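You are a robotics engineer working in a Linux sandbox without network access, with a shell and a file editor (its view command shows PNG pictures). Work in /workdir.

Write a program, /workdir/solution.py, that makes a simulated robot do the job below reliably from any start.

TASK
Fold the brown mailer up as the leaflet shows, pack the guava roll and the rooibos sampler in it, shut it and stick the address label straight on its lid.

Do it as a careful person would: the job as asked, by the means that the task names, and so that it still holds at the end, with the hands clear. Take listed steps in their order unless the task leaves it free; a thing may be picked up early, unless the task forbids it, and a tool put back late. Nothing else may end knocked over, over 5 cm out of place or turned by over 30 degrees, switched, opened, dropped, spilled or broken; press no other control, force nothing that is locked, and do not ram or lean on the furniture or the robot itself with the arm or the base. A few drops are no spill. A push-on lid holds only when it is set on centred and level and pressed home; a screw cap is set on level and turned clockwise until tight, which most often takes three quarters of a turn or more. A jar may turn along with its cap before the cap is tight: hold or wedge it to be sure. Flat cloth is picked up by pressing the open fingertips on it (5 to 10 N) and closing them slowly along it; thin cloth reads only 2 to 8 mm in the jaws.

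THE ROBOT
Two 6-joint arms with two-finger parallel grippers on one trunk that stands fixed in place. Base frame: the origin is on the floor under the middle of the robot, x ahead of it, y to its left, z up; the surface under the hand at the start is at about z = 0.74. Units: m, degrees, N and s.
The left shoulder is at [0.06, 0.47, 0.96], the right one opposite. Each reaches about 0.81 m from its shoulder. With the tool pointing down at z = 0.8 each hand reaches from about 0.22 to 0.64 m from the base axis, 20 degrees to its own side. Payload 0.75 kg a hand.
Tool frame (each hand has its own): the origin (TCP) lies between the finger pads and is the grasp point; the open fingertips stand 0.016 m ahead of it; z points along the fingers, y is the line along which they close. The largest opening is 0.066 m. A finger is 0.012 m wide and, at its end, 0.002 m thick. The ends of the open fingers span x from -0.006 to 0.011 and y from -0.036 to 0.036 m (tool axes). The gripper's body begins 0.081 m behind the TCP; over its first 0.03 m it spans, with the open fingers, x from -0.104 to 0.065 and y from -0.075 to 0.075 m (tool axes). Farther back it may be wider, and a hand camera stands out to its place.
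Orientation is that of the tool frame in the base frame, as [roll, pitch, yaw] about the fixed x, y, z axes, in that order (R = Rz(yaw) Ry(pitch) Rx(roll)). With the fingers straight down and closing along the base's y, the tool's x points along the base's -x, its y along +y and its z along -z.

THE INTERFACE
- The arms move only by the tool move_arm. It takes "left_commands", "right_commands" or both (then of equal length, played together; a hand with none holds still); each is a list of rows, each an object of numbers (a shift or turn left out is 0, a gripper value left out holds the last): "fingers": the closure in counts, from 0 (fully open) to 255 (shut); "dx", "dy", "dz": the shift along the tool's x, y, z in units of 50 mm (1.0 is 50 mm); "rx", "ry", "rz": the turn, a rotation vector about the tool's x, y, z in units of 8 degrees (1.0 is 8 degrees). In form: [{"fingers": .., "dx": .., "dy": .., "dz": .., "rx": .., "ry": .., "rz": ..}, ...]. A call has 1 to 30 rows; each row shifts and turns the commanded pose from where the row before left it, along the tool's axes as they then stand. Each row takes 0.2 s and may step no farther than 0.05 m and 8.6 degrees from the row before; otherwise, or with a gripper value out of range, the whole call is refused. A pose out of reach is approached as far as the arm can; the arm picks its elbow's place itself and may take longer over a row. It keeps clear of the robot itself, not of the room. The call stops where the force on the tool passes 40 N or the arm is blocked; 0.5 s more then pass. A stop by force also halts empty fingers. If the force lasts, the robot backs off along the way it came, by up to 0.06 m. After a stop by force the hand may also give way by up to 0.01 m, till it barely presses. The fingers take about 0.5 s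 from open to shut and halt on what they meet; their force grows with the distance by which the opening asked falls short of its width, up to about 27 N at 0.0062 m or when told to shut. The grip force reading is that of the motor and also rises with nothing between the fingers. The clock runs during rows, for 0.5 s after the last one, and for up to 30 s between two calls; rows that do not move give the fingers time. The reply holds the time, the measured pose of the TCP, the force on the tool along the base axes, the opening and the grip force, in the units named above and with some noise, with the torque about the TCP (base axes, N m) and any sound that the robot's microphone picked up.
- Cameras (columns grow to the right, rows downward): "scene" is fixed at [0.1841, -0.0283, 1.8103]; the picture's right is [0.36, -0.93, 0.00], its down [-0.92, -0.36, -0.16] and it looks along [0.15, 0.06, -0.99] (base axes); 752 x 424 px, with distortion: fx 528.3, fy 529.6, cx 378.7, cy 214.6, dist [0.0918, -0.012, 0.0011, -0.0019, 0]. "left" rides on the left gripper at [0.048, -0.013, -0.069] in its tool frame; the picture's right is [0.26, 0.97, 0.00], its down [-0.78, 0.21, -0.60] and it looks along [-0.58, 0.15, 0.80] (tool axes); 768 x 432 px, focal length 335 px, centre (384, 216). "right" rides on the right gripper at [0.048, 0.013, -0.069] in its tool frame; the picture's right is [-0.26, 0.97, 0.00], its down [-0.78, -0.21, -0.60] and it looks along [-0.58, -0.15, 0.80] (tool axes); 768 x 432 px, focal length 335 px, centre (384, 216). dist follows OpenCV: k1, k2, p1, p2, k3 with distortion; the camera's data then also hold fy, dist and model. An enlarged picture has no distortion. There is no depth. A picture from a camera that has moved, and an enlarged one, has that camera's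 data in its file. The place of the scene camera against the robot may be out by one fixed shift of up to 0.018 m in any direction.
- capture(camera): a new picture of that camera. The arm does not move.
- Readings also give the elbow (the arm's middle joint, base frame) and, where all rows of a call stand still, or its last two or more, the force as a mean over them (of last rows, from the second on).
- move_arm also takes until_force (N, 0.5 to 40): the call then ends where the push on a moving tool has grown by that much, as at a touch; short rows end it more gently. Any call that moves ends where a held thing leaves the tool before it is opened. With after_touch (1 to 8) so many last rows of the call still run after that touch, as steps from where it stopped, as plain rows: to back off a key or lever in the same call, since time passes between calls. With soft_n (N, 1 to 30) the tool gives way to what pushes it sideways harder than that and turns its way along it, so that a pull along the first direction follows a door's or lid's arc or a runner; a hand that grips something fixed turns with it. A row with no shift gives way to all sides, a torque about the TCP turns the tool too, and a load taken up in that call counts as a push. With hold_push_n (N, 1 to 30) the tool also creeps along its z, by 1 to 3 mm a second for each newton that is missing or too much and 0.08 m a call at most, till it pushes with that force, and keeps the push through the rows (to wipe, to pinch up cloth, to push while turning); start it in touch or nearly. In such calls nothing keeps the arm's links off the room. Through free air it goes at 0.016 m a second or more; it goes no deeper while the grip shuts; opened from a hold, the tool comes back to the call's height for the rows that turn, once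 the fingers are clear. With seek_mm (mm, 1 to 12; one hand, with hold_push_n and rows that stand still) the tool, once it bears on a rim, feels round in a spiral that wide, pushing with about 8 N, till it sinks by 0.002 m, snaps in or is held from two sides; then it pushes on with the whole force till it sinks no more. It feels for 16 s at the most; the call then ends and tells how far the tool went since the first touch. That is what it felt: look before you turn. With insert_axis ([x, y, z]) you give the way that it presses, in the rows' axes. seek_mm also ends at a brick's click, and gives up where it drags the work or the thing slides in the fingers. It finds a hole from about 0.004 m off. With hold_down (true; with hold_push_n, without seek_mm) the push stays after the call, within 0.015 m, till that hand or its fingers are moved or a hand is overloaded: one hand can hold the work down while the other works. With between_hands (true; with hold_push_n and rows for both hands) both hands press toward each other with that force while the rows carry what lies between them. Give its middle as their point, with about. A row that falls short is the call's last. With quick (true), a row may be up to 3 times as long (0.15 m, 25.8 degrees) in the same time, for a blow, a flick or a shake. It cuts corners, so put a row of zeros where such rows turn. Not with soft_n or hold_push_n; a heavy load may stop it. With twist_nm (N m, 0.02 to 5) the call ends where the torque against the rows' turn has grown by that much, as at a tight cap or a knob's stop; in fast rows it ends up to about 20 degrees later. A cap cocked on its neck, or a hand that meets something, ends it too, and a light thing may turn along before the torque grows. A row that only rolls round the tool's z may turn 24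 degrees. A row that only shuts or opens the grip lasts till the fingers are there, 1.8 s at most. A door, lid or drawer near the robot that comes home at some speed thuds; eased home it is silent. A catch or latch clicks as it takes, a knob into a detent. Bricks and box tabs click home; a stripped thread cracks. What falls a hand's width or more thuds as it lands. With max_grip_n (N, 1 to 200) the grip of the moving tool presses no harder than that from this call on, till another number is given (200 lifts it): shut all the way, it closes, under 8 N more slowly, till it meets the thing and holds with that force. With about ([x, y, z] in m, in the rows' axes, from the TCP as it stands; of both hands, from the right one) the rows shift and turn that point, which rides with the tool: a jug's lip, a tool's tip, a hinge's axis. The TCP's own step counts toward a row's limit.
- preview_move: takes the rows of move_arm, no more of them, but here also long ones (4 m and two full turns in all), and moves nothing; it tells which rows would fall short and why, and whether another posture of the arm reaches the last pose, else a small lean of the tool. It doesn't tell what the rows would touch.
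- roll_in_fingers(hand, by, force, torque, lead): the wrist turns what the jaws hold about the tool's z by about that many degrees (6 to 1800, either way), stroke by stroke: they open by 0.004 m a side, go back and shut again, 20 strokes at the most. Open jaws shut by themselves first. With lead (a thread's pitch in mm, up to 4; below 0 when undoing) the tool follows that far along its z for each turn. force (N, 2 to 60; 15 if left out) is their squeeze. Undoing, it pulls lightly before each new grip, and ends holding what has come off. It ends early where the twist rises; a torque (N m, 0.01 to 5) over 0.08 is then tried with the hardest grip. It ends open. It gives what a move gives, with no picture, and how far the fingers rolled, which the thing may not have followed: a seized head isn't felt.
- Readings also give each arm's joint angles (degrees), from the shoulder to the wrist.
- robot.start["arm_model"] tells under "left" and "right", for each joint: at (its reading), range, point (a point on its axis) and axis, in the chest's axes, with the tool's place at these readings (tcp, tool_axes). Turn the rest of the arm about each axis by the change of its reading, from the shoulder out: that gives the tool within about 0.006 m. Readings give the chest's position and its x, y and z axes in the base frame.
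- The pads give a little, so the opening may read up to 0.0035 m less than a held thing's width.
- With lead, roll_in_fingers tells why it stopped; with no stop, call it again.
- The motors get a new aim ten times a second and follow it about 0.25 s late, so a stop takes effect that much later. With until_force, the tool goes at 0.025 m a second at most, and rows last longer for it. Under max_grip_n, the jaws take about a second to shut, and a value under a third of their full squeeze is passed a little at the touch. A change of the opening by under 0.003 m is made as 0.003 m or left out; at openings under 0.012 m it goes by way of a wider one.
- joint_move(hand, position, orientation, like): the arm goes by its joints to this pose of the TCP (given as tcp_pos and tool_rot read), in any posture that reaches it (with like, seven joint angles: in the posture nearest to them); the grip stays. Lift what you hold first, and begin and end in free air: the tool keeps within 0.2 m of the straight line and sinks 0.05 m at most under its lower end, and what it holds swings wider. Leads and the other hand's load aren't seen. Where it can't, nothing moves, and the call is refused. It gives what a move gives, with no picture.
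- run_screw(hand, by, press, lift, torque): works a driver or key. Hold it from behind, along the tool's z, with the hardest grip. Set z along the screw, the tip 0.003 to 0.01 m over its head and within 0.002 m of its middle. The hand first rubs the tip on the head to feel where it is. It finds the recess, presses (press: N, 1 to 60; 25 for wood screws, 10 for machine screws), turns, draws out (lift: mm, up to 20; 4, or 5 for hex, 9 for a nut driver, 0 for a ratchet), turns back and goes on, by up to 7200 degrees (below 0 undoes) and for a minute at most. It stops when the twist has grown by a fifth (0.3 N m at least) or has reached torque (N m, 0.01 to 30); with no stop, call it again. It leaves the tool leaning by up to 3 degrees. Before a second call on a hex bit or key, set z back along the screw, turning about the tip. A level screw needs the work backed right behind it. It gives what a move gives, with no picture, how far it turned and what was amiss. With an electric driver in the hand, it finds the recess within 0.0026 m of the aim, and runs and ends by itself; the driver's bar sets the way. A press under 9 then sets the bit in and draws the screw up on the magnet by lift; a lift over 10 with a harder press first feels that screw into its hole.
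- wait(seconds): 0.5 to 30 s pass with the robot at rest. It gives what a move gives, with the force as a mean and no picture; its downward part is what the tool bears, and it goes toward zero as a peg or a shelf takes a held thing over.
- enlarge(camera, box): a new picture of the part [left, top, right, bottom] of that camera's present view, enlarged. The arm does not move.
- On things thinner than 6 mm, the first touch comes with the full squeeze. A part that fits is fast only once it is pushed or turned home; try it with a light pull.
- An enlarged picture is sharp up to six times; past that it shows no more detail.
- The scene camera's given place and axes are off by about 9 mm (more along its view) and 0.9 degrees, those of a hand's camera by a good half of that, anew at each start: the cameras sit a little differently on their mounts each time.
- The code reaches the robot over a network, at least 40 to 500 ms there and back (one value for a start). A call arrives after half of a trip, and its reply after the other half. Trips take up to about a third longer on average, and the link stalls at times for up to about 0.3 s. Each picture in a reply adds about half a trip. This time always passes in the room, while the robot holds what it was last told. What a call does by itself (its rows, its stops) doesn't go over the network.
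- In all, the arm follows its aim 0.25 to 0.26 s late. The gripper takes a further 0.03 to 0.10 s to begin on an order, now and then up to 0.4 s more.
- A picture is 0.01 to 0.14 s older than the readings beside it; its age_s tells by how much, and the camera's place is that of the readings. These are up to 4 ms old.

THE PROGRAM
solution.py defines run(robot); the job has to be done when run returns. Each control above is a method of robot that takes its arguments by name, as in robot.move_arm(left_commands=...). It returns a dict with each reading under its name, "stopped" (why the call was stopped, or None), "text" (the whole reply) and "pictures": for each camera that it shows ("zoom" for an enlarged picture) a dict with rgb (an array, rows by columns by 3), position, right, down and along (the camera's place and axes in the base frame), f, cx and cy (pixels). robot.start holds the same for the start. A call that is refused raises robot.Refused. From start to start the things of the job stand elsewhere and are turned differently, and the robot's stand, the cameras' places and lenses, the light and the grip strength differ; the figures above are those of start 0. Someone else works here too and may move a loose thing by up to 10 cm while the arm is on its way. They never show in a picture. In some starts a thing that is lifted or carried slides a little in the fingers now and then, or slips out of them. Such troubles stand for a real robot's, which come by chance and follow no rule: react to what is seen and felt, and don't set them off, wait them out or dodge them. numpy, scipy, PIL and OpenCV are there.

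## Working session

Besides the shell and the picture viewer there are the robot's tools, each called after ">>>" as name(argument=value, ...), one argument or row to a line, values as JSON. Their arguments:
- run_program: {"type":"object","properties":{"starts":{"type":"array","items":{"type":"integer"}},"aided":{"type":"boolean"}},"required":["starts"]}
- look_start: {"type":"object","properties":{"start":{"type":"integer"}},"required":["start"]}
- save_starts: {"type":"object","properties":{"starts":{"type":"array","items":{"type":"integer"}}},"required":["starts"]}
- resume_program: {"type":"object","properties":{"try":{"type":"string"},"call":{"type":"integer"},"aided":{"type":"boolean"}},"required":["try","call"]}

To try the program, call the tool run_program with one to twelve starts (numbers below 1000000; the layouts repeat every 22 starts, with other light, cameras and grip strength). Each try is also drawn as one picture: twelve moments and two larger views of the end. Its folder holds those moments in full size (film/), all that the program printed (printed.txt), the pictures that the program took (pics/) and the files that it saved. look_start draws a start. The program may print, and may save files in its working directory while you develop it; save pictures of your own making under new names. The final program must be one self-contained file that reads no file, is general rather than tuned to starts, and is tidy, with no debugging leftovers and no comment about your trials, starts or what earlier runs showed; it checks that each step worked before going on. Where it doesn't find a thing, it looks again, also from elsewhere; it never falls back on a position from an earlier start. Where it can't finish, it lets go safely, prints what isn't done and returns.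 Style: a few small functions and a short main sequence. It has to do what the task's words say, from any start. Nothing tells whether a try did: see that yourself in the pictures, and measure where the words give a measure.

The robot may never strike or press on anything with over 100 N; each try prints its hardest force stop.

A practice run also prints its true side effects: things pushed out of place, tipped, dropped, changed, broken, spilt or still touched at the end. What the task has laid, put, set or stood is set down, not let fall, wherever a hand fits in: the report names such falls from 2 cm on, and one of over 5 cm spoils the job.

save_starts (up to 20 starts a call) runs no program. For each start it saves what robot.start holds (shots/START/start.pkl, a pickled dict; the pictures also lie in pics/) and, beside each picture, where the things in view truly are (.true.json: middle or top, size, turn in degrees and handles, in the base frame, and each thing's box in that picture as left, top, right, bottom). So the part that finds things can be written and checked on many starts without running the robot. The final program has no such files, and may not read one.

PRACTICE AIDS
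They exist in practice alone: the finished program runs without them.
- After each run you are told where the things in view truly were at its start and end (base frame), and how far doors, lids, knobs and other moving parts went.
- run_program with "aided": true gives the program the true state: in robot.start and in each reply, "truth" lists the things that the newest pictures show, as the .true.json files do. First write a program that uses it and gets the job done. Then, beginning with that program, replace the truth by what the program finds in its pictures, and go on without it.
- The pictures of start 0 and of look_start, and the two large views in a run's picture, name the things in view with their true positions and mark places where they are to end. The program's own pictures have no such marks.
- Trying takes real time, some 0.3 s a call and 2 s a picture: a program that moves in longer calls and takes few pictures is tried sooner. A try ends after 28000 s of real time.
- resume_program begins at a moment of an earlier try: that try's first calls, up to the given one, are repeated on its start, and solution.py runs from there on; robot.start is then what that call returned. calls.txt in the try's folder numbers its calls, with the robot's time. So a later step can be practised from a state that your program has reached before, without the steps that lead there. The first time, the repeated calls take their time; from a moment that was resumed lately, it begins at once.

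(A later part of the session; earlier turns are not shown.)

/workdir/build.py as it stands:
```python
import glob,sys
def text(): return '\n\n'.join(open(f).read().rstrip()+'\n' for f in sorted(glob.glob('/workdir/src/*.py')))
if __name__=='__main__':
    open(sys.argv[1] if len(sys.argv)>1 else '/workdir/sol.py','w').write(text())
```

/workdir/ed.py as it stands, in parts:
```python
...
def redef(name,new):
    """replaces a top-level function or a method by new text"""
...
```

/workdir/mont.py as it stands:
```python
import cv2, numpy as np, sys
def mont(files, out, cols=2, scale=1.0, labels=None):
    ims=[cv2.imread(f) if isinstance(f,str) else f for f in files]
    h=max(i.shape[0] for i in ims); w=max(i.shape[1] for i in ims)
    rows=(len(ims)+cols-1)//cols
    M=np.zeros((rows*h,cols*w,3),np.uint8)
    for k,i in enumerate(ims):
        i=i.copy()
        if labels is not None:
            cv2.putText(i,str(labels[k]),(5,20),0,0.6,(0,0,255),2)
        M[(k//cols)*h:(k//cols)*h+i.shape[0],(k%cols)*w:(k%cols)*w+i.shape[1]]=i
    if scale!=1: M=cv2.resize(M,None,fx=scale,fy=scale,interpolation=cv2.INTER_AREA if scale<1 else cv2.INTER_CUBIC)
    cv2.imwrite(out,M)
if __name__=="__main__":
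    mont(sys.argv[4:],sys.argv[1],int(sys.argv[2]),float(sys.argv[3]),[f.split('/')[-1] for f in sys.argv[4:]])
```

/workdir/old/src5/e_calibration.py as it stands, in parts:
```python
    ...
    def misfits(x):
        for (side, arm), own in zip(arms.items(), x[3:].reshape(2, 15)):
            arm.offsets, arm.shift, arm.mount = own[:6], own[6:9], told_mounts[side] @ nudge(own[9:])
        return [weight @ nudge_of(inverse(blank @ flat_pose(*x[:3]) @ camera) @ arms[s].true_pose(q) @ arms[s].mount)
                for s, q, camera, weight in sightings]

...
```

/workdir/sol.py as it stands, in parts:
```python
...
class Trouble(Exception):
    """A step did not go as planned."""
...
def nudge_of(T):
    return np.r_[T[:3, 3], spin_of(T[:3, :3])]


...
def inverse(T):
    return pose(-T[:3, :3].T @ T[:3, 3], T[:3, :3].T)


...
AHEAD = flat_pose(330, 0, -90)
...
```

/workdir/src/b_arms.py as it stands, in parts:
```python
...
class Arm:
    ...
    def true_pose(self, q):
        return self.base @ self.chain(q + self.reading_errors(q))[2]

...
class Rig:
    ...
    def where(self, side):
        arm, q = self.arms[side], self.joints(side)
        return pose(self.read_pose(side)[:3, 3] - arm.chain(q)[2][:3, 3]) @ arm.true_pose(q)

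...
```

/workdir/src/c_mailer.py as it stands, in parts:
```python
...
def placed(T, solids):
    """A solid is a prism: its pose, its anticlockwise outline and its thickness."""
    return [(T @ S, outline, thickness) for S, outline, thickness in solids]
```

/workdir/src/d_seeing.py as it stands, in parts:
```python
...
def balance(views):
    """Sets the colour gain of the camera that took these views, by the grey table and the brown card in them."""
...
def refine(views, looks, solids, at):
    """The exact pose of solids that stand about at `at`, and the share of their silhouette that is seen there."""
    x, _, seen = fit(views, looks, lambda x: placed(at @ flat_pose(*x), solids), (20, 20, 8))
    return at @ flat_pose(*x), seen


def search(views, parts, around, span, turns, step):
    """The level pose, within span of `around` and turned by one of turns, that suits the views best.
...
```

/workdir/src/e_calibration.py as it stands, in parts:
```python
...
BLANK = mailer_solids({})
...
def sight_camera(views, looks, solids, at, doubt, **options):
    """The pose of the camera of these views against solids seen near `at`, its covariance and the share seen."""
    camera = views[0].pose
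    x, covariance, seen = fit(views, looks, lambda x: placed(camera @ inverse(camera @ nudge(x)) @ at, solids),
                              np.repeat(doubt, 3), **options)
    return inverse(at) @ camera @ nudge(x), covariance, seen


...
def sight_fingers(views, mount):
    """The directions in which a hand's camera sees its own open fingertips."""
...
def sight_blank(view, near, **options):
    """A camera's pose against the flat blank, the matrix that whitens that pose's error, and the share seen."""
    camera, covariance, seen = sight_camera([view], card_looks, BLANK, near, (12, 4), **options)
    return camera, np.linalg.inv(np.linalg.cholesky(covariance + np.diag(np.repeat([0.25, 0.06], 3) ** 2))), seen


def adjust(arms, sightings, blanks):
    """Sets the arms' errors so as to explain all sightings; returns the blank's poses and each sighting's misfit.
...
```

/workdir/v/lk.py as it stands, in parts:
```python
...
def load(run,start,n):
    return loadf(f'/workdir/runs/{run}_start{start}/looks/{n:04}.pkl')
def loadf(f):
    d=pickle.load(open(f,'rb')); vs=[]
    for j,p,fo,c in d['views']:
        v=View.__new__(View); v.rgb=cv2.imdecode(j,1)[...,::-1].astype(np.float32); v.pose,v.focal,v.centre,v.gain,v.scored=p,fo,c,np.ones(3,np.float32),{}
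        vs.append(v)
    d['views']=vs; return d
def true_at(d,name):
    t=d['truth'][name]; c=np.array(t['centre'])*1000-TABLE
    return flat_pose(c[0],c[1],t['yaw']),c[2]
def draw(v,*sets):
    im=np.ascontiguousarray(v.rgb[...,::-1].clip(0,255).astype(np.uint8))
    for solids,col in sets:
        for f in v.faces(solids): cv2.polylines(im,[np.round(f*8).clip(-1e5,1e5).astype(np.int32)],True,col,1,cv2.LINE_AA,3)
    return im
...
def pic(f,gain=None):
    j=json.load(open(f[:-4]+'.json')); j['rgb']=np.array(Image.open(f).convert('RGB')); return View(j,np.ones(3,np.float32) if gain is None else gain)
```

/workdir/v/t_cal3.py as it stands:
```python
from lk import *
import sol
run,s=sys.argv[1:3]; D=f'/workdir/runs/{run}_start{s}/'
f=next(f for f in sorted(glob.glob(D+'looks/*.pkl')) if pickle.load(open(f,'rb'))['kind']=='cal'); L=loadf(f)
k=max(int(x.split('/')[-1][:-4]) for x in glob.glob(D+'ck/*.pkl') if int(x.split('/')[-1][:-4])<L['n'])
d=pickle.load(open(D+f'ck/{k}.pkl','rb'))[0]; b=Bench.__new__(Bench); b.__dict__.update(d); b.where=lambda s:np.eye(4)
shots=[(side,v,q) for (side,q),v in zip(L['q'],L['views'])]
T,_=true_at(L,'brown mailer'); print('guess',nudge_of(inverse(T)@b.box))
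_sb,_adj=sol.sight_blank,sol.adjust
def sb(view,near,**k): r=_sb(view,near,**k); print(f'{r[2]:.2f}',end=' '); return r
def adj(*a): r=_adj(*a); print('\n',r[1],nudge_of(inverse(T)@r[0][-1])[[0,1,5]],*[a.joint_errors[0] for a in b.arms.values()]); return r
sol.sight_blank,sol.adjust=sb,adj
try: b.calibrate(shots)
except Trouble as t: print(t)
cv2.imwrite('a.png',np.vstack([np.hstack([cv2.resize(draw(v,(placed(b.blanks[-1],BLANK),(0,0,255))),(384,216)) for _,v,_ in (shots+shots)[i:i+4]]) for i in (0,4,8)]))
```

```bash
cd /workdir && cat src/b_arms.py; cat dev2.py; cat stub.py; cat ed.py
```

```text
# ---------------------------------------------------------------- arms

OPEN = 66.0
BODY_FRONT = 190  # x of the edge of the plate that the arms stand on
JOINT_RANGE = np.array([[-173, -102, 20, -173, -103, -173], [173, 68, 176, 173, 124, 173]])
STIFFNESS = vec(160, 250, 350, 68, 50, 10) * 1000 * np.pi / 180  # N mm a degree


class Arm:
    """Kinematics of one arm, and how its true pose differs from its readings."""

    def __init__(self, side):
        self.side = side
        self.name = "left" if side == LEFT else "right"
        self.shoulder = vec(60, -470 * side, 220)
        self.joint_errors = np.zeros((3, 6))
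        self.base = np.eye(4)
        self.mount = self.told_mount = self.tip_rays = None
        self.command = self.goal = None
        self.sense = np.zeros(6)
        self.gap = OPEN

    def chain(self, q):
        """A point on each joint, the joints' axes, and the TCP's pose."""
        R = spin(Z * self.side * q[0])
        axes = [Z * self.side, R[:, 1], R[:, 1]]
        R = R @ spin(Y * q[1])
        elbow = self.shoulder + R @ vec(59.55, 0, 300)
        R = R @ spin(Y * (q[2] - 90)) @ spin(X * self.side * q[3])
        wrist = elbow + R[:, 0] * 300
        axes += [R[:, 0] * self.side, R[:, 1]]
        R = R @ spin(Y * q[4]) @ spin(X * self.side * q[5])
        axes.append(R[:, 0] * self.side)
        tcp = pose(wrist + R[:, 0] * 199.7, R @ spin(Y * 90))
        return np.array([self.shoulder] * 2 + [elbow] * 2 + [wrist] * 2), np.array(axes), tcp

    def solve(self, T):
        """Joint angles, elbow up, for a pose of the TCP."""
        upper, crank = np.hypot(300, 59.55), np.arctan2(59.55, 300)
        w = T[:3, 3] - T[:3, 2] * 199.7 - self.shoulder
        span = min(np.linalg.norm(w), upper + 299.9)
        azimuth, rise = np.arctan2(w[1], w[0]), np.arcsin(w[2] / span)
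        first = rise + np.arccos((upper ** 2 + span ** 2 - 300 ** 2) / (2 * upper * span))
        second = rise - np.arccos((300 ** 2 + span ** 2 - upper ** 2) / (600 * span))
        out = heading(np.degrees(azimuth))
        forearm, across = out * np.cos(second) + Z * np.sin(second), np.cross(Z, out)
        z, y = T[:3, 2], T[:3, 1]
        bend_axis = unit(np.cross(forearm, z))
        q = np.degrees([azimuth, np.pi / 2 - first - crank, first - second + crank,
                        np.arctan2(z @ across, -z @ np.cross(forearm, across)), np.arccos(z @ forearm),
                        np.arctan2(np.cross(bend_axis, y) @ z, bend_axis @ y)])
        return q * [self.side, 1, 1, self.side, 1, self.side]

    def reading_errors(self, q):
        return np.sum(self.joint_errors * [np.ones(6), sin(2 * q), cos(2 * q)], 0)

    def readings_at(self, T):
        q = self.solve(inverse(self.base) @ T)
        return q - self.reading_errors(q - self.joint_errors[0])

    def joints_for(self, T):
        """The readings at which the TCP truly has this pose; at arm's length the hand leans back to get there."""
        tip = carry(T, TIP)
        axis = unit(np.cross(self.shoulder + 200 * Z - tip, T[:3, 2]))
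        for lean in np.arange(0, 25, 0.2):
            q = self.readings_at(turned_about(tip, axis * lean) @ T)
            if q[1] < 65 and q[2] > 37:
                break
        if np.any(q < JOINT_RANGE[0]) or np.any(q > JOINT_RANGE[1]):
            raise Trouble(f"a pose is out of the {self.name} arm's reach")
        return q

    def true_pose(self, q):
        return self.base @ self.chain(q + self.reading_errors(q))[2]

    def weight_torques(self, q):
        points, axes, tcp = self.chain(q)
        shoulder, elbow, wrist = points[::2]
        masses = [(0.79, (shoulder + elbow) / 2), (0.32, elbow + 0.35 * (wrist - elbow)),
                  (0.41, elbow + 0.83 * (wrist - elbow)), (0.115, wrist + 47 * tcp[:3, 2]),
                  (0.6, wrist + 110 * tcp[:3, 2] - 25 * tcp[:3, 0])]
        return [sum(np.cross(c - points[j], -Z * 0.00981 * m) @ axes[j] for m, c in masses[j - 1:]) for j in (1, 3)]

    def command_for(self, q, before, push):
        """The pose to command so that, despite friction and sag, the joints get to q and exert the push."""
        self.sense = np.clip(self.sense + (q - before) / 0.15, -1, 1)
        lead = np.zeros(6)
        if push is not None:
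            points, axes, tcp = self.chain(q)
            lead = np.cross(axes, tcp[:3, 3] + 15 * tcp[:3, 2] - points) @ push / STIFFNESS
            if push[2]:
                self.sense = vec(0, np.sign(lead[1]), 0, 0, 0, 0)
        shoulder, roll = self.weight_torques(q)
        lead += vec(0, 0.72 - 0.18 * shoulder, -0.23 * (self.side == RIGHT), 1.5 * roll, 0, 0)
        lead += vec(0.18, 0.47 + 0.095 * shoulder, 0.47, 0.2, 0.28, 0.2) * self.sense
        return self.chain(q + lead)[2]


def row_between(A, B):
    step = inverse(A) @ B
    values = np.r_[step[:3, 3] / 50, spin_of(step[:3, :3]) / 8]
    return dict(zip(("dx", "dy", "dz", "rx", "ry", "rz"), map(float, values)))


def counts(gap):
    return int(round(np.clip(255 * (1 - gap / OPEN), 0, 255)))


class Rig:
    """Both arms, moved along true poses of their TCPs."""

    def __init__(self, robot):
        self.robot = robot
        self.reply = robot.start
        self.clicks = 0
        self.arms = {side: Arm(side) for side in (LEFT, RIGHT)}
        for side in self.arms:
            self.rebase(side)

    def read(self, side, what):
        return np.array(self.reply[f"{self.arms[side].name}_{what}"])

    def read_pose(self, side):
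        R = Rotation.from_euler("xyz", self.read(side, "tool_rot"), degrees=True).as_matrix()
        return pose(self.read(side, "tcp_pos") * 1000 - TABLE, R)

    def joints(self, side):
        return self.read(side, "joint angles")[[0, 1, 3, 4, 5, 6]]

    def where(self, side):
        arm, q = self.arms[side], self.joints(side)
        return pose(self.read_pose(side)[:3, 3] - arm.chain(q)[2][:3, 3]) @ arm.true_pose(q)

    def opening(self, side):
        return 1000 * float(self.read(side, "opening"))

    def rebase(self, side):
        self.arms[side].command, self.arms[side].goal = self.read_pose(side), self.where(side)

    def track(self, ways, stride, swing):
        """Cuts each hand's waypoints (pose, or pose and gap) into equally many short steps."""
        tracks = {side: [(self.arms[side].goal, self.arms[side].gap)] for side in ways}
        for i in range(max(map(len, ways.values()))):
            legs = {}
            for side, way in ways.items():
                end = way[min(i, len(way) - 1)]
                legs[side] = tracks[side][-1] + (end if isinstance(end, tuple) else (end, tracks[side][-1][1]))
            n = max(steps_between(A, B, stride, swing) for A, _, B, _ in legs.values())
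            for side, (A, a, B, b) in legs.items():
                tracks[side] += [(between(A, B, k / n), a + (b - a) * k / n) for k in range(1, n + 1)]
        return tracks

    def move(self, ways, stride=30, swing=7, push=None, rest=0, **options):
        """Moves the hands named in ways through their waypoints; push is a force to exert, or one for each hand."""
        tracks = self.track(ways, stride, swing)
        pushes = push if isinstance(push, dict) else dict.fromkeys(ways, push)
        joints = {side: [self.arms[side].joints_for(T) for T, _ in tracks[side]] for side in ways}
        if any(np.abs(np.diff(q, axis=0)).max() > 60 for q in joints.values()):
            raise Trouble("a wrist would have to swing round on the way")
        rows = {side: [] for side in ways}
        for i in range(1, len(next(iter(tracks.values())))):
            aims = {side: self.arms[side].command_for(q[i], q[i - 1], pushes[side]) for side, q in joints.items()}
            n = max(steps_between(self.arms[side].command, aims[side], 49, 8.5) for side in ways)
            for side in ways:
                arm = self.arms[side]
                poses = [between(arm.command, aims[side], k / n) for k in range(n + 1)]
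                rows[side] += [row_between(A, B) for A, B in zip(poses, poses[1:])]
                rows[side][-n]["fingers"] = counts(tracks[side][i][1])
                arm.command, (arm.goal, arm.gap) = aims[side], tracks[side][i]
        self.play({side: rows[side] + [{}] * rest for side in ways}, **options)

    def swing(self, ends):
        """Takes hands to these poses through free air, with each joint turning evenly."""
        ways = {}
        for side, end in ends.items():
            arm = self.arms[side]
            T, gap = end if isinstance(end, tuple) else (end, arm.gap)
            ways[side] = arm.joints_for(arm.goal), arm.joints_for(T), gap
        n = int(max(np.max(np.abs(b - a) / [4, 4, 4, 6, 6, 7]) for a, b, _ in ways.values())) + 1
        self.move({side: [(self.arms[side].true_pose(q), gap) for q in np.linspace(a, b, n + 1)[1:]]
                   for side, (a, b, gap) in ways.items()}, stride=60, swing=12)
        for side in ends:
            self.settle(side, 4.5)

    def settle(self, side, tolerance=0):
        """Notes, in free air, how far the hand has come to rest off its goal, so that later moves make up for it."""
        arm = self.arms[side]
        aim = arm.true_pose(arm.joints_for(arm.goal))
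        miss = apart(aim, self.where(side))
        if miss > tolerance:
            arm.command = between(aim, self.where(side), max(0.7, 1 - 3 / miss)) @ inverse(aim) @ arm.command

    def play(self, rows, **options):
        for k in range(0, len(next(iter(rows.values()))), 30):
            batch = {self.arms[side].name + "_commands": rows[side][k:k + 30] for side in rows}
            self.reply = self.robot.move_arm(**batch, **options)
            self.clicks += "click" in self.reply["text"]
            if self.reply["stopped"]:
                for side in SIDES:
                    self.rebase(side)
                raise (Slip if "left the tool" in self.reply["stopped"] else Stop)(self.reply["stopped"])

    def jaws(self, side, gap, **options):
        self.arms[side].gap = gap
        self.play({side: [{"fingers": counts(gap)}]}, **options)

    def wait(self, seconds):
        self.reply = self.robot.wait(seconds=seconds)
"""live harness for the integrated program: traces against truth (never used for control), checkpoints"""
import sys,pickle,os,traceback,time,types
sys.path.insert(0,'/workdir')
import build
TEXT=build.text(); open('sol.py','w').write(TEXT); sol=types.ModuleType('sol'); sys.modules['sol']=sol; exec(compile(TEXT,'sol.py','exec'),sol.__dict__)
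from sol import *
np.set_printoptions(suppress=True,linewidth=200,precision=1)
SHORT={'right':'R','left':'L','front':'f','back':'b','outer':'o','inner':'i','wall':'W','ear':'E','top':'T','lid':'Lid','wing':'G','tuck':'Tuck','flap':''}
def nm(k): return k if isinstance(k,str) else k[0]+''.join(('L' if x<0 else 'R') if i==0 and k[0]!='wall' else ('f' if x<0 else 'b') for i,x in enumerate(k[1:]))
def I(v): return '('+','.join(f'{x:.0f}' for x in v)+')'
PREVIEW=False
class Proxy:
    def __init__(s,robot): s._r=robot; s.n=0; s.start=robot.start; s.Refused=robot.Refused; s.truth={}; s.note(robot.start); s.extra=''
    def note(s,r):
        s.seen=[t['name'] for t in r.get('truth',[])]
        for t in r.get('truth',[]): s.truth[t['name']]=dict(t,n=s.n)
    def __getattr__(s,k):
        f=getattr(s._r,k)
        def g(**kw):
            s.n+=1; r=f(**kw)
            if k!='preview_move': s.note(r)
            if k=='move_arm': s.extra+=''.join(' >>'+l[:90] for l in r['text'].split('\n') if not l.startswith(('time','left','right','chest','stop')))+(f" STOP {r['stopped']}" if r['stopped'] else '')
            return r
        return g
def true_box(P):
    tr=P.truth; m=tr['brown mailer']; c=np.array(m['centre'][:2]); zs=[]
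    for k,v in {' left outer wall':(-93.3,0),' right outer wall':(93.3,0),' front wall':(0,-56.6),' back wall':(0,56.6)}.items():
        t=tr.get('brown mailer'+k)
        if t and 'pivot' in t and t['n']>=P.n-3: zs.append(((np.array(t['pivot'][:2])-c)@[1,1j])*np.conj(complex(*v)))
    yaw=np.degrees(np.angle(sum(zs))) if zs else m['yaw']
    return flat_pose(*c*1000,yaw if abs(wrap(yaw-m['yaw']))<.8 else m['yaw'])
def site():
    fs=[f for f in traceback.extract_stack() if f.filename=='sol.py' and f.name not in('go','fly','move','swing','attempt','lift','play','jaws','wait')]
    return '>'.join(f'{f.name[:9]}:{f.lineno}' for f in fs[-1:])
class Dev(Bench):
    def log(s,*a):
        with open('trace.txt','a') as f: print(s.robot.n,*a,file=f)
    def true_angles(s,age=0):
        o={}
        for k,t in s.robot.truth.items():
            if t['n']<s.robot.n-age or 'now' not in t or not k.startswith('brown'): continue
            w=k.split(); o[''.join(SHORT[x] for x in w[2:]).replace('LidG','G')]=round(t['now'])
        return o
    def say(s,sides):
        o=[]; B=inverse(s.box)
        for k in sides: o.append(f"{'LR'[k>0]}{I(carry(B@s.where(k),TIP))}e{I(carry(B@s.where(k),TIP)-carry(B@s.arms[k].goal,TIP))}F{I(B[:3,:3]@s.read(k,'wrist_force'))}g{s.opening(k):.1f}")
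        if 'brown mailer' in s.robot.seen:
            m=s.robot.truth['brown mailer']; o.append('B'+I([*carry(B,np.array(m['centre'])*1000-TABLE),wrap(m['yaw']-yaw_of(s.box))])+(f"t{m['tilt']}" if m['tilt'] else ''))
        a={k:v for k,v in s.true_angles().items() if abs(v-s.last.get(k,0))>=3}; s.last.update(a)
        s.log(site(),*o,*[f'{k}={v}' for k,v in sorted(a.items())],s.robot.extra); s.robot.extra=''
    def play(s,rows,**k):
        if PREVIEW:
            r=s.robot.preview_move(**{s.arms[x].name+'_commands':rows[x][:30] for x in rows})
            if 'click' in r['text']: s.clicks+=1; s.robot.extra+=' (preview heard click)'
            if 'every row is in reach' not in r: s.robot.extra+=' SHORT '+r['text'][:300].replace('\n',' / ')
        try: Bench.play(s,rows,**k)
        finally: s.say(rows); s.played=s.robot.n
    def move(s,*a,**k):
        try: Bench.move(s,*a,**k)
        finally: save(s,f'/{s.robot.n}')
    def wait(s,t): Bench.wait(s,t); s.say(())
    def keep(s,kind,views,**k):
        os.makedirs('looks',exist_ok=True)
        pickle.dump(dict(kind=kind,site=site(),views=[(cv2.imencode('.jpg',(v.rgb*v.gain).clip(0,255)[...,::-1].round().astype(np.uint8),[1,97,cv2.IMWRITE_JPEG_SAMPLING_FACTOR,cv2.IMWRITE_JPEG_SAMPLING_FACTOR_444])[1],v.pose,v.focal,v.centre) for v in views],truth=s.robot.truth,n=s.robot.n,hands={k:(s.where(k),s.opening(k)) for k in SIDES},**k),open(f'looks/{s.robot.n:04}.pkl','wb'))
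    def hand_view(s,side): v=Bench.hand_view(s,side); s.recent=s.recent[-2:]+[v]; return v
    def scene_view(s,*a): v=Bench.scene_view(s,*a); s.recent=s.recent[-2:]+[v]; return v
    def look(s,*a,**k):
        before=s.box,dict(s.angles); t=time.process_time(); r=None
        SEEN.clear()
        try: Bench.look(s,*a,**k)
        finally:
            r=max(SEEN,default=None)
            T=true_box(s.robot) if s.robot.truth else before[0]; s.keep('look',s.recent,before=before,after=(s.box,dict(s.angles)),args=a,true=T)
            s.log(site(),'LOOK',nudge_of(inverse(T)@s.box)[[0,1,5]],r and round(r,2),*[f'{nm(n)}={v:.0f}' for n,v in s.angles.items() if n[0] not in('ear','top')],'|',*[f'{k}={v}' for k,v in sorted(s.true_angles(3).items()) if abs(v)>2])
        save(s,f'/{s.robot.n}'); return r
    def spot(s,thing,around,span,*more,**kw):
        r=Bench.spot(s,thing,around,span,*more,**kw); t=s.robot.truth.get(thing.name); s.keep('spot',[s.recent[-1],*more],thing=thing.name,around=around,span=span,at=s.places.get(thing) if r else None)
        s.log(site(),'SPOT',thing.name[:5],r,*([I([*s.places[thing][:2,3],yaw_of(s.places[thing])])] if r else []),*(['true',I([*np.array(t['centre'])*1000-TABLE,t['yaw'],t['tilt']])] if t else [])); return r
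    def calibrate(s,shots):
        try: Bench.calibrate(s,shots)
        finally: s.keep('cal',[v for _,v,_ in shots],q=[(k,q) for k,_,q in shots],box=s.box)
        s.log('CAL',*(nudge_of(inverse(true_box(s.robot))@s.box)[[0,1,5]].round(1) if s.robot.truth else []),*[a.joint_errors[0] for a in s.arms.values()],MIS[-1])
MIS=[]; _adjust=sol.adjust
def adjust_(*a): r=_adjust(*a); MIS.append(r[1]); return r
sol.adjust=adjust_
THINGS={'laid':LAID_LABEL,**{t.name:t for t in(GUAVA,ROOIBOS,LABEL)}}
def save(b,k):
    os.makedirs('ck',exist_ok=True)
    d={x:y for x,y in b.__dict__.items() if x not in('robot','reply','recent','scene','cameras')}; d['gains']={k:v.gain for k,v in b.cameras.items()}; d['places']={('laid' if t is LAID_LABEL else t.name):p for t,p in b.places.items()}
    pickle.dump((d,b.robot.n,b.robot.truth,{x:y for x,y in b.reply.items() if x not in('pictures','truth')},(b.scene.pose,b.scene.focal,b.scene.centre)),open(f'ck{k}.pkl','wb'))
def load(robot,path):
    d,n,tr,rp,sc=pickle.load(open(path,'rb')); b=Dev.__new__(Dev); b.__dict__.update(d); b.robot=Proxy(robot); b.robot.n=n; b.robot.truth=tr; b.reply=robot.start if 'left_joint angles' in robot.start else rp; b.places={THINGS[k]:p for k,p in b.places.items()}
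    b.scene=View.__new__(View); b.scene.pose,b.scene.focal,b.scene.centre=sc; b.scene.rgb=np.zeros((424,752,3))
    b.cameras={k:b.scene if k=='scene' else View.__new__(View) for k in('scene','left','right')}
    for k,v in b.cameras.items(): v.gain=d.get('gains',{}).get(k,np.ones(3,np.float32))
    return b
def runner(last=99,resume=None,only=None,then=None):
    def run(robot):
        if resume: b=load(robot,f'/workdir/runs/{resume[0]}/ck{resume[1]}.pkl')
        else: b=Dev(Proxy(robot)); b.last={}
        b.recent=[]; sol.print=lambda *a:(print(b.robot.n,*a),b.log('!!',*a))
        if only: only(b)
        if only and then is None: return
        for k,step in enumerate(sol.STEPS):
            if k<(then if then is not None else resume[1] if resume else 0): continue
            save(b,k); b.log(f'## {k} {step[0]} t={b.reply["time"]:.0f} box',I([*b.box[:2,3],yaw_of(b.box)]))
            if k>last: return
            if not attempt(b,*step): print('FAILED',k,step[0]); return
        print('DONE')
    return run
def here(): return int(os.getcwd().split('start')[-1].split('_')[0])
def from_run(run,k,**kw): return runner(resume=(f'{run}_start{here()}',k),**kw)
SPLIT=()
def _go(s,ways,frame=None,**k):
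    if sys._getframe(1).f_code.co_name in SPLIT and all(isinstance(w,list) for w in ways.values()):
        for ends in zip(*ways.values()): Bench.go(s,dict(zip(ways,ends)),frame,**k)
    else: Bench.go(s,ways,frame,**k)
Dev.go=_go
def once():
    global attempt
    def attempt(b,what,step,*d):
        try: step(b,*d); return True
        except Trouble as t: sol.print(f'Trying to {what}: {t}')

_slip=sol.label_slip
def slip_(b):
    x=None
    try: x=_slip(b); return x
    finally:
        b.keep('slip',b.recent[-2:],box=b.box,x=x); t=b.robot.truth.get('address label')
        b.log('SLIP',x,*(['true',I([*carry(inverse(b.box),np.array(t['centre'])*1000-TABLE),wrap(t['yaw']-yaw_of(b.box)),t['tilt']])] if t else []))
sol.label_slip=slip_

SEEN=[]; _fm=sol.fit_mailer
def fm_(*a): r=_fm(*a); SEEN.append(r[2]); return r
sol.fit_mailer=fm_

_ps=sol.pack_slip
def ps_(b,thing):
    x=_ps(b,thing); t=b.robot.truth.get(thing.name); held=b.where(LEFT)@inverse(PACK_GRIP)
    b.keep('held',b.recent[-1:],thing=thing.name,held=held,x=x)
    b.log('HELD',thing.name[:5],round(x,1),*(['true',I([*carry(inverse(held),np.array(t['centre'])*1000-TABLE),t['tilt']])] if t else [])); return x
sol.pack_slip=ps_
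import sys; sys.path.insert(0,'/workdir')
from dev2 import *
run=runner()
import glob
def rep(a,b,n=1):
    hit=[f for f in glob.glob('/workdir/src/*.py') if a in open(f).read()]
    assert len(hit)==1,(len(hit),a)
    t=open(hit[0]).read(); assert n==0 or t.count(a)==n,(t.count(a),a); open(hit[0],'w').write(t.replace(a,b))
def redef(name,new):
    """replaces a top-level function or a method by new text"""
    import re
    for f in glob.glob('/workdir/src/*.py'):
        t=open(f).read(); m=re.search(r'^( *)def '+name+r'\(.*\n(?:(?:\1 +.*)?\n)*',t,re.M)
        if m:
            tail=m[0][len(m[0].rstrip('\n')):]; open(f,'w').write(t[:m.start()]+(new.strip('\n')+tail if new else '')+t[m.end():]); return
    raise KeyError(name)
```

```bash
cd /workdir && cat v/lk.py | head -40; python - <<'E'
from ed import *
redef('calibrate','''
    def calibrate(self, shots):
        """Sets the arms' and their cameras' errors by these shots of the blank, in rounds from rough to fine."""
        for side, arm in self.arms.items():
            arm.tip_rays = sight_fingers([view for s, view, _ in shots if s == side], arm.mount)
        self.blanks, _ = adjust(self.arms, self.sightings, self.blanks + [self.box])
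        for rough in (True, True, True, False):
            fresh = []
            for side, view, q in shots:
                view.pose, guesses = self.arms[side].true_pose(q) @ self.arms[side].mount, [self.blanks[-1]]
                if rough and not self.sightings:
                    guesses.append(search([view], [(card_looks, BLANK)], guesses[0], (84, 84), range(-12, 13, 3), 7))
                reaches = (14, 10, 6, 4, 2) if rough else (5, 3, 2, 1.5)
                *sighting, seen = max((sight_blank(view, near, reaches=reaches) for near in guesses), key=itemgetter(2))
                if seen > (0.42 if rough else 0.15):
                    fresh.append((side, q, len(self.blanks) - 1, *sighting))
            self.blanks, misfits = adjust(self.arms, self.sightings + fresh, self.blanks)
        for side, arm in self.arms.items():
            arm.goal = self.where(side)
        if np.sum(misfits[len(self.sightings):] < 5) < len(shots) - 2:
            raise Trouble("the cameras do not agree on the mailer")
        self.sightings += fresh
        self.box = self.blanks[-1]
''')
E
cd v && time python t_cal3.py 104 347
```

```text
"""helpers to reload looks"""
import sys,pickle,types,glob
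sys.path.insert(0,'/workdir')
import build
sol=types.ModuleType('sol'); sys.modules['sol']=sol; exec(compile(build.text(),'sol.py','exec'),sol.__dict__)
from sol import *
from mont import mont
np.set_printoptions(suppress=True,linewidth=200,precision=1)
THINGS={t.name:t for t in(GUAVA,ROOIBOS,LABEL)}
def load(run,start,n):
    return loadf(f'/workdir/runs/{run}_start{start}/looks/{n:04}.pkl')
def loadf(f):
    d=pickle.load(open(f,'rb')); vs=[]
    for j,p,fo,c in d['views']:
        v=View.__new__(View); v.rgb=cv2.imdecode(j,1)[...,::-1].astype(np.float32); v.pose,v.focal,v.centre,v.gain,v.scored=p,fo,c,np.ones(3,np.float32),{}
        vs.append(v)
    d['views']=vs; return d
def true_at(d,name):
    t=d['truth'][name]; c=np.array(t['centre'])*1000-TABLE
    return flat_pose(c[0],c[1],t['yaw']),c[2]
def draw(v,*sets):
    im=np.ascontiguousarray(v.rgb[...,::-1].clip(0,255).astype(np.uint8))
    for solids,col in sets:
        for f in v.faces(solids): cv2.polylines(im,[np.round(f*8).clip(-1e5,1e5).astype(np.int32)],True,col,1,cv2.LINE_AA,3)
    return im
import json
from PIL import Image
def pic(f,gain=None):
    j=json.load(open(f[:-4]+'.json')); j['rgb']=np.array(Image.open(f).convert('RGB')); return View(j,np.ones(3,np.float32) if gain is None else gain)
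guess [-24.4 -17.9   0.    0.    0.    2.3]

 [] [-24.4 -17.9   2.3] [ 0.  0.  0.  0. -0. -0.] [-0.  0.  0.  0.  0. -0.]
0.11 0.99 0.13 0.32 0.04 0.59 0.03 0.95 0.05 0.44 0.91 0.90 0.42 0.42 0.12 0.61 0.08 0.48 0.99 0.99 
 [ 0.5  0.8  0.3 12.5  1.9  1.1  2.5  1.7] [-2.4 -1.1  0.7] [ 0.4  0.3  0.2 -2.8  0.5  0.2] [ 1.1  0.5 -0.2 -2.8 -0.5  3.9]
0.99 0.99 0.48 0.48 0.60 0.60 0.95 0.95 1.00 1.00 0.91 0.91 0.41 0.41 0.61 0.61 0.49 0.49 0.99 0.99 
 [1.6 0.6 1.5 0.6 1.5 1.9 1.  1.  1.7] [-1.6 -1.   0.7] [ 0.7  0.4  0.1 -2.9  0.4  0.3] [ 1.1  0.4 -0.1 -2.8 -0.4  3.8]
0.99 0.99 0.48 0.48 0.60 0.60 0.95 0.95 1.00 1.00 0.91 0.91 0.41 0.41 0.61 0.61 0.49 0.49 0.99 0.99 
 [1.6 0.6 1.5 0.6 1.5 1.9 1.  1.  1.7] [-1.6 -1.   0.7] [ 0.7  0.4  0.1 -2.9  0.4  0.3] [ 1.1  0.4 -0.1 -2.8 -0.4  3.8]
0.99 0.48 0.60 0.95 1.00 0.91 0.41 0.61 0.49 0.99 
 [1.6 0.6 1.5 0.6 1.4 2.3 0.8 1.3 1.  1.9] [-1.2 -1.5  0.6] [ 0.8  0.4  0.1 -2.9  0.4  0.3] [ 1.2  0.5  0.  -2.8 -0.6  3.8]
real	0m19.097s
user	0m18.238s
sys	0m0.399s
```

```bash
cd /workdir && ls runs | sed 's/_start.*//' | sort | uniq -c | tail -32 | tr '\n' ' '; for r in 088 089 090 091 092 093 094 095 096 098 100 101 102 103 104; do echo -n "$r:$(ls -d runs/${r}_*/looks 2>/dev/null | wc -l) "; done; df -h /workdir | tail -1
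```

```text
      1 073      12 074       1 075       1 076      12 077       1 078       1 079       1 080       1 081      12 082       1 083       1 084       1 085       1 086       1 087       1 088       1 089       1 090       1 091       1 092       1 093       1 094      12 095      12 096      12 097       1 098      12 099       1 100       1 101       1 102       1 103       2 104 088:1 089:1 090:1 091:1 092:1 093:1 094:1 095:12 096:12 098:1 100:0 101:0 102:0 103:0 104:2 /dev/vda        252G   13G   69G  16% /
```

```bash
cd /workdir/v && export OMP_NUM_THREADS=1 && time python t_cal2.py 095 096 104 2>&1 | cut -c1-100; time N=1.3 python t_cal2.py 095 096 104 2>&1 | cut -c1-100
```

```text
095_start288 True 18s  n=10 max 2.2 minseen 0.52 firstpass 0 q3 1.8 0.8
095_start289 True 19s  n=10 max 0.6 minseen 0.43 firstpass 0 q3 2.4 2.7
095_start290 True 17s  n=10 max 1.5 minseen 0.37 firstpass 0 q3 0.5 1.4
095_start292 True 18s  n=10 max 1.2 minseen 0.36 firstpass 0 q3 -3.9 -1.9
095_start293 True 18s  n=10 max 1.5 minseen 0.37 firstpass 0 q3 3.0 -1.1
095_start295 True 18s  n=10 max 1.4 minseen 0.32 firstpass 0 q3 0.7 -4.6
095_start296 True 18s  n=10 max 0.9 minseen 0.39 firstpass 0 q3 -1.3 0.4
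095_start298 True 18s  n=10 max 1.8 minseen 0.34 firstpass 0 q3 -1.9 3.7
095_start301 True 18s  n=10 max 1.9 minseen 0.39 firstpass 0 q3 0.3 3.2
095_start302 True 18s  n=10 max 1.1 minseen 0.62 firstpass 0 q3 0.5 2.7
095_start306 True 19s  n=10 max 3.2 minseen 0.50 firstpass 0 q3 2.3 3.4
095_start307 True 17s  n=10 max 1.5 minseen 0.56 firstpass 0 q3 -3.6 -1.1
096_start272 True 18s  n=10 max 2.3 minseen 0.58 firstpass 0 q3 -7.8 0.7
096_start276 True 18s  n=10 max 1.3 minseen 0.33 firstpass 0 q3 -1.8 3.8
096_start281 True 18s  n=10 max 1.6 minseen 0.39 firstpass 0 q3 -2.9 -3.0
096_start282 True 18s  n=10 max 1.5 minseen 0.39 firstpass 0 q3 -1.9 0.4
096_start307 True 18s  n=10 max 1.7 minseen 0.56 firstpass 0 q3 -3.6 -1.1
096_start308 True 19s  n=10 max 1.1 minseen 0.41 firstpass 0 q3 2.0 -3.9
096_start309 True 18s  n=10 max 2.4 minseen 0.51 firstpass 0 q3 -0.5 6.1
096_start313 True 17s  n=10 max 3.0 minseen 0.34 firstpass 0 q3 6.0 2.8
096_start319 True 18s  n=10 max 1.6 minseen 0.43 firstpass 0 q3 -0.3 4.8
096_start321 True 17s  n=10 max 2.9 minseen 0.27 firstpass 0 q3 0.8 -2.3
096_start322 True 18s  n=10 max 0.8 minseen 0.41 firstpass 0 q3 2.2 1.5
096_start327 True 18s  n=10 max 2.4 minseen 0.34 firstpass 0 q3 -1.3 6.3
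104_start342 True 17s  n=10 max 1.5 minseen 0.36 firstpass 0 q3 -1.7 3.8
104_start347 True 19s  n=10 max 2.3 minseen 0.41 firstpass 0 q3 -2.9 -2.8
095_start288 True 18s  n=10 max 2.3 minseen 0.52 firstpass 0 q3 1.7 5.0
095_start289 True 18s  n=10 max 0.6 minseen 0.43 firstpass 0 q3 5.4 0.3
095_start290 True 17s  n=10 max 1.5 minseen 0.37 firstpass 0 q3 -2.7 0.6
095_start292 True 18s  n=10 max 1.3 minseen 0.36 firstpass 0 q3 -5.8 -5.7
095_start293 True 18s  n=10 max 1.7 minseen 0.37 firstpass 0 q3 -2.3 0.2
095_start295 True 18s  n=10 max 1.3 minseen 0.32 firstpass 0 q3 -1.1 -7.5
095_start296 True 18s  n=10 max 0.8 minseen 0.39 firstpass 0 q3 -2.0 -0.7
095_start298 True 17s  n=10 max 1.8 minseen 0.34 firstpass 0 q3 1.4 2.1
095_start301 True 18s  n=10 max 1.9 minseen 0.39 firstpass 0 q3 4.3 6.2
095_start302 True 19s  n=10 max 1.4 minseen 0.62 firstpass 0 q3 1.2 -3.3
095_start306 True 18s  n=10 max 3.6 minseen 0.50 firstpass 0 q3 10.9 4.1
095_start307 True 17s  n=10 max 1.9 minseen 0.56 firstpass 0 q3 -2.7 -3.0
096_start272 True 18s  n=10 max 2.4 minseen 0.58 firstpass 0 q3 -13.0 -1.2
096_start276 True 17s  n=10 max 1.2 minseen 0.33 firstpass 0 q3 -6.6 2.8
096_start281 True 18s  n=10 max 1.8 minseen 0.39 firstpass 0 q3 -11.0 -7.0
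096_start282 True 18s  n=10 max 1.7 minseen 0.39 firstpass 0 q3 3.3 2.4
096_start307 True 17s  n=10 max 2.3 minseen 0.56 firstpass 0 q3 -2.7 -3.0
096_start308 True 19s  n=10 max 1.2 minseen 0.41 firstpass 0 q3 1.9 -7.5
096_start309 True 19s  n=10 max 2.5 minseen 0.51 firstpass 0 q3 6.0 12.6
096_start313 True 17s  n=10 max 2.7 minseen 0.34 firstpass 0 q3 4.9 -1.8
096_start319 True 18s  n=10 max 1.5 minseen 0.43 firstpass 0 q3 -2.8 7.0
096_start321 True 17s  n=10 max 2.9 minseen 0.27 firstpass 0 q3 6.6 1.1
096_start322 True 19s  n=10 max 1.0 minseen 0.41 firstpass 0 q3 1.7 -1.1
096_start327 True 17s  n=10 max 2.5 minseen 0.34 firstpass 0 q3 -0.8 2.4
104_start342 True 17s  n=10 max 1.5 minseen 0.36 firstpass 0 q3 -8.0 5.1
104_start347 True 19s  n=10 max 2.5 minseen 0.41 firstpass 0 q3 -5.9 -0.0
real	4m12.797s
user	7m32.339s
sys	0m6.491s

real	4m11.754s
user	7m32.824s
sys	0m6.684s
```

```bash
cd /workdir && cat v/t_347.py; ls runs/104_start347/pics | head -40 | tr '\n' ' '; cat src/a_geometry.py | head -60
```

```text
from lk import *
D='/workdir/runs/099_start347/pics/'; rows=[]
for k,T in (('037',flat_pose(325,-55,-121)),('098',flat_pose(328,-15,-95))):
    v=pic(D+k+'_zoom.png'); balance([v])
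    at = search([v], [(card_looks, BLANK)], AHEAD, (150, 250), range(-70, 71, 4), 10)
    at, seen = refine([v], card_looks, BLANK, at); print(k,at[:2,3],yaw_of(at).round(1),round(seen,2),v.rgb.shape)
    rows.append(np.hstack([draw(v,(placed(at,BLANK),(0,0,255))),cv2.cvtColor((v.scores(card_looks).clip(-1,1)*127+128).astype(np.uint8),cv2.COLOR_GRAY2BGR)]))
cv2.imwrite('a.png',np.vstack(rows))
000_left.json 000_left.png 000_right.json 000_right.png 000_scene.json 000_scene.png 002_zoom.json 002_zoom.png 005_left.json 005_left.png 007_left.json 007_left.png 011_left.json 011_left.png 014_left.json 014_left.png 018_left.json 018_left.png 022_right.json 022_right.png 025_right.json 025_right.png 029_right.json 029_right.png 032_right.json 032_right.png 035_right.json 035_right.png 037_zoom.json 037_zoom.png """Fold the mailer, pack it, shut it and label it.

Lengths are millimetres, angles degrees, poses 4x4 matrices. The world frame is the robot's
base frame raised to the table top. The mailer's frame has its origin under the middle of its
floor, with u to its right, v toward its lid and w up.
"""
from contextlib import suppress
from copy import copy
from itertools import product
from operator import itemgetter

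import cv2
import numpy as np
from scipy.ndimage import distance_transform_edt, map_coordinates
from scipy.optimize import least_squares
from scipy.spatial.transform import Rotation

TABLE = np.array([0.0, 0.0, 740.0])
X, Y, Z = np.eye(3)
LEFT, RIGHT = -1, 1
FRONT, BACK = -1, 1
SIDES = LEFT, RIGHT
TIP = np.array([4.2, 0.0, 15.5])  # the end of the shut fingers, in the tool's frame


class Trouble(Exception):
    """A step did not go as planned."""


class Stop(Trouble):
    """The robot has broken off a move."""


class Slip(Stop):
    """Something has left the fingers."""


# ---------------------------------------------------------------- geometry

def vec(*parts):
    return np.array(parts, float)


def unit(v):
    return np.asarray(v, float) / np.linalg.norm(v)


def sin(degrees):
    return np.sin(np.radians(degrees))


def cos(degrees):
    return np.cos(np.radians(degrees))


def wrap(degrees, period=360):
    return (degrees + period / 2) % period - period / 2


def spin(rotation_vector):
```

```bash
cd /workdir/v && cat > t_scene.py <<'E'
from lk import *
import os
def one(D,draw_it=False):
    f=[f for f in sorted(glob.glob(D+'/looks/00[0-9]*.pkl')) if pickle.load(open(f,'rb'))['kind']=='cal'][0]; L=loadf(f)
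    T,_=true_at(L,'brown mailer')
    v=pic(D+f"/pics/{L['n']:03}_zoom.png"); balance([v])
    at = search([v], [(card_looks, BLANK)], AHEAD, (150, 250), range(-70, 71, 4), 10)
    at, seen = refine([v], card_looks, BLANK, at)
    o=f'{D[-12:]} flat {nudge_of(inverse(T)@at)[[0,1,5]]} {seen:.2f}'
    c,_,s=sight_camera([v], card_looks, BLANK, at, (15, 0.8)); o+=f' | old {nudge_of(inverse(v.pose)@T@c)} {s:.2f}'
    near=search([v], [(card_looks, BLANK)], T, (60, 60, 60), range(-4, 5, 2), 6)
    c2,_,s=sight_camera([v], card_looks, BLANK, near, (15, 0.8)); o+=f' | new {nudge_of(inverse(v.pose)@T@c2)} {s:.2f}'
    if draw_it:
        ims=[]
        for cc in (c,c2):
            v.pose=T@cc; ims.append(draw(v,(placed(T,BLANK),(0,0,255))))
        cv2.imwrite('a.png',np.hstack(ims))
    return o
if __name__=='__main__':
    from multiprocessing import Pool
    ds=[d for a in sys.argv[1:] for d in sorted(glob.glob('/workdir/runs/'+a+'*'))]
    for o in Pool(2).starmap(one,[(d,len(ds)<2) for d in ds]): print(o)
E
export OMP_NUM_THREADS=1; time python t_scene.py 095 096 104;  python t_scene.py 104_start347
```

```text
multiprocessing.pool.RemoteTraceback: 
"""
Traceback (most recent call last):
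  File "/workdir/v/t_scene.py", line 6, in one
    v=pic(D+f"/pics/{L['n']:03}_zoom.png"); balance([v])
  File "/workdir/v/lk.py", line 29, in pic
    j=json.load(open(f[:-4]+'.json')); j['rgb']=np.array(Image.open(f).convert('RGB')); return View(j,np.ones(3,np.float32) if gain is None else gain)
                ~~~~^^^^^^^^^^^^^^^^
FileNotFoundError: [Errno 2] No such file or directory: '/workdir/runs/095_start288/pics/041_zoom.json'
"""

The above exception was the direct cause of the following exception:

Traceback (most recent call last):
  File "/workdir/v/t_scene.py", line 22, in <module>
    for o in Pool(2).starmap(one,[(d,len(ds)<2) for d in ds]): print(o)
             ~~~~~~~~~~~~~~~^^^^^^^^^^^^^^^^^^^^^^^^^^^^^^^^^
FileNotFoundError: [Errno 2] No such file or directory: '/workdir/runs/095_start288/pics/041_zoom.json'

real	0m0.788s
user	0m0.729s
sys	0m0.158s
multiprocessing.pool.RemoteTraceback: 
"""
Traceback (most recent call last):
  File "/workdir/v/t_scene.py", line 6, in one
    v=pic(D+f"/pics/{L['n']:03}_zoom.png"); balance([v])
  File "/workdir/v/lk.py", line 29, in pic
    j=json.load(open(f[:-4]+'.json')); j['rgb']=np.array(Image.open(f).convert('RGB')); return View(j,np.ones(3,np.float32) if gain is None else gain)
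                ~~~~^^^^^^^^^^^^^^^^
FileNotFoundError: [Errno 2] No such file or directory: '/workdir/runs/104_start347/pics/028_zoom.json'
"""

The above exception was the direct cause of the following exception:

Traceback (most recent call last):
  File "/workdir/v/t_scene.py", line 22, in <module>
    for o in Pool(2).starmap(one,[(d,len(ds)<2) for d in ds]): print(o)
             ~~~~~~~~~~~~~~~^^^^^^^^^^^^^^^^^^^^^^^^^^^^^^^^^
FileNotFoundError: [Errno 2] No such file or directory: '/workdir/runs/104_start347/pics/028_zoom.json'
```

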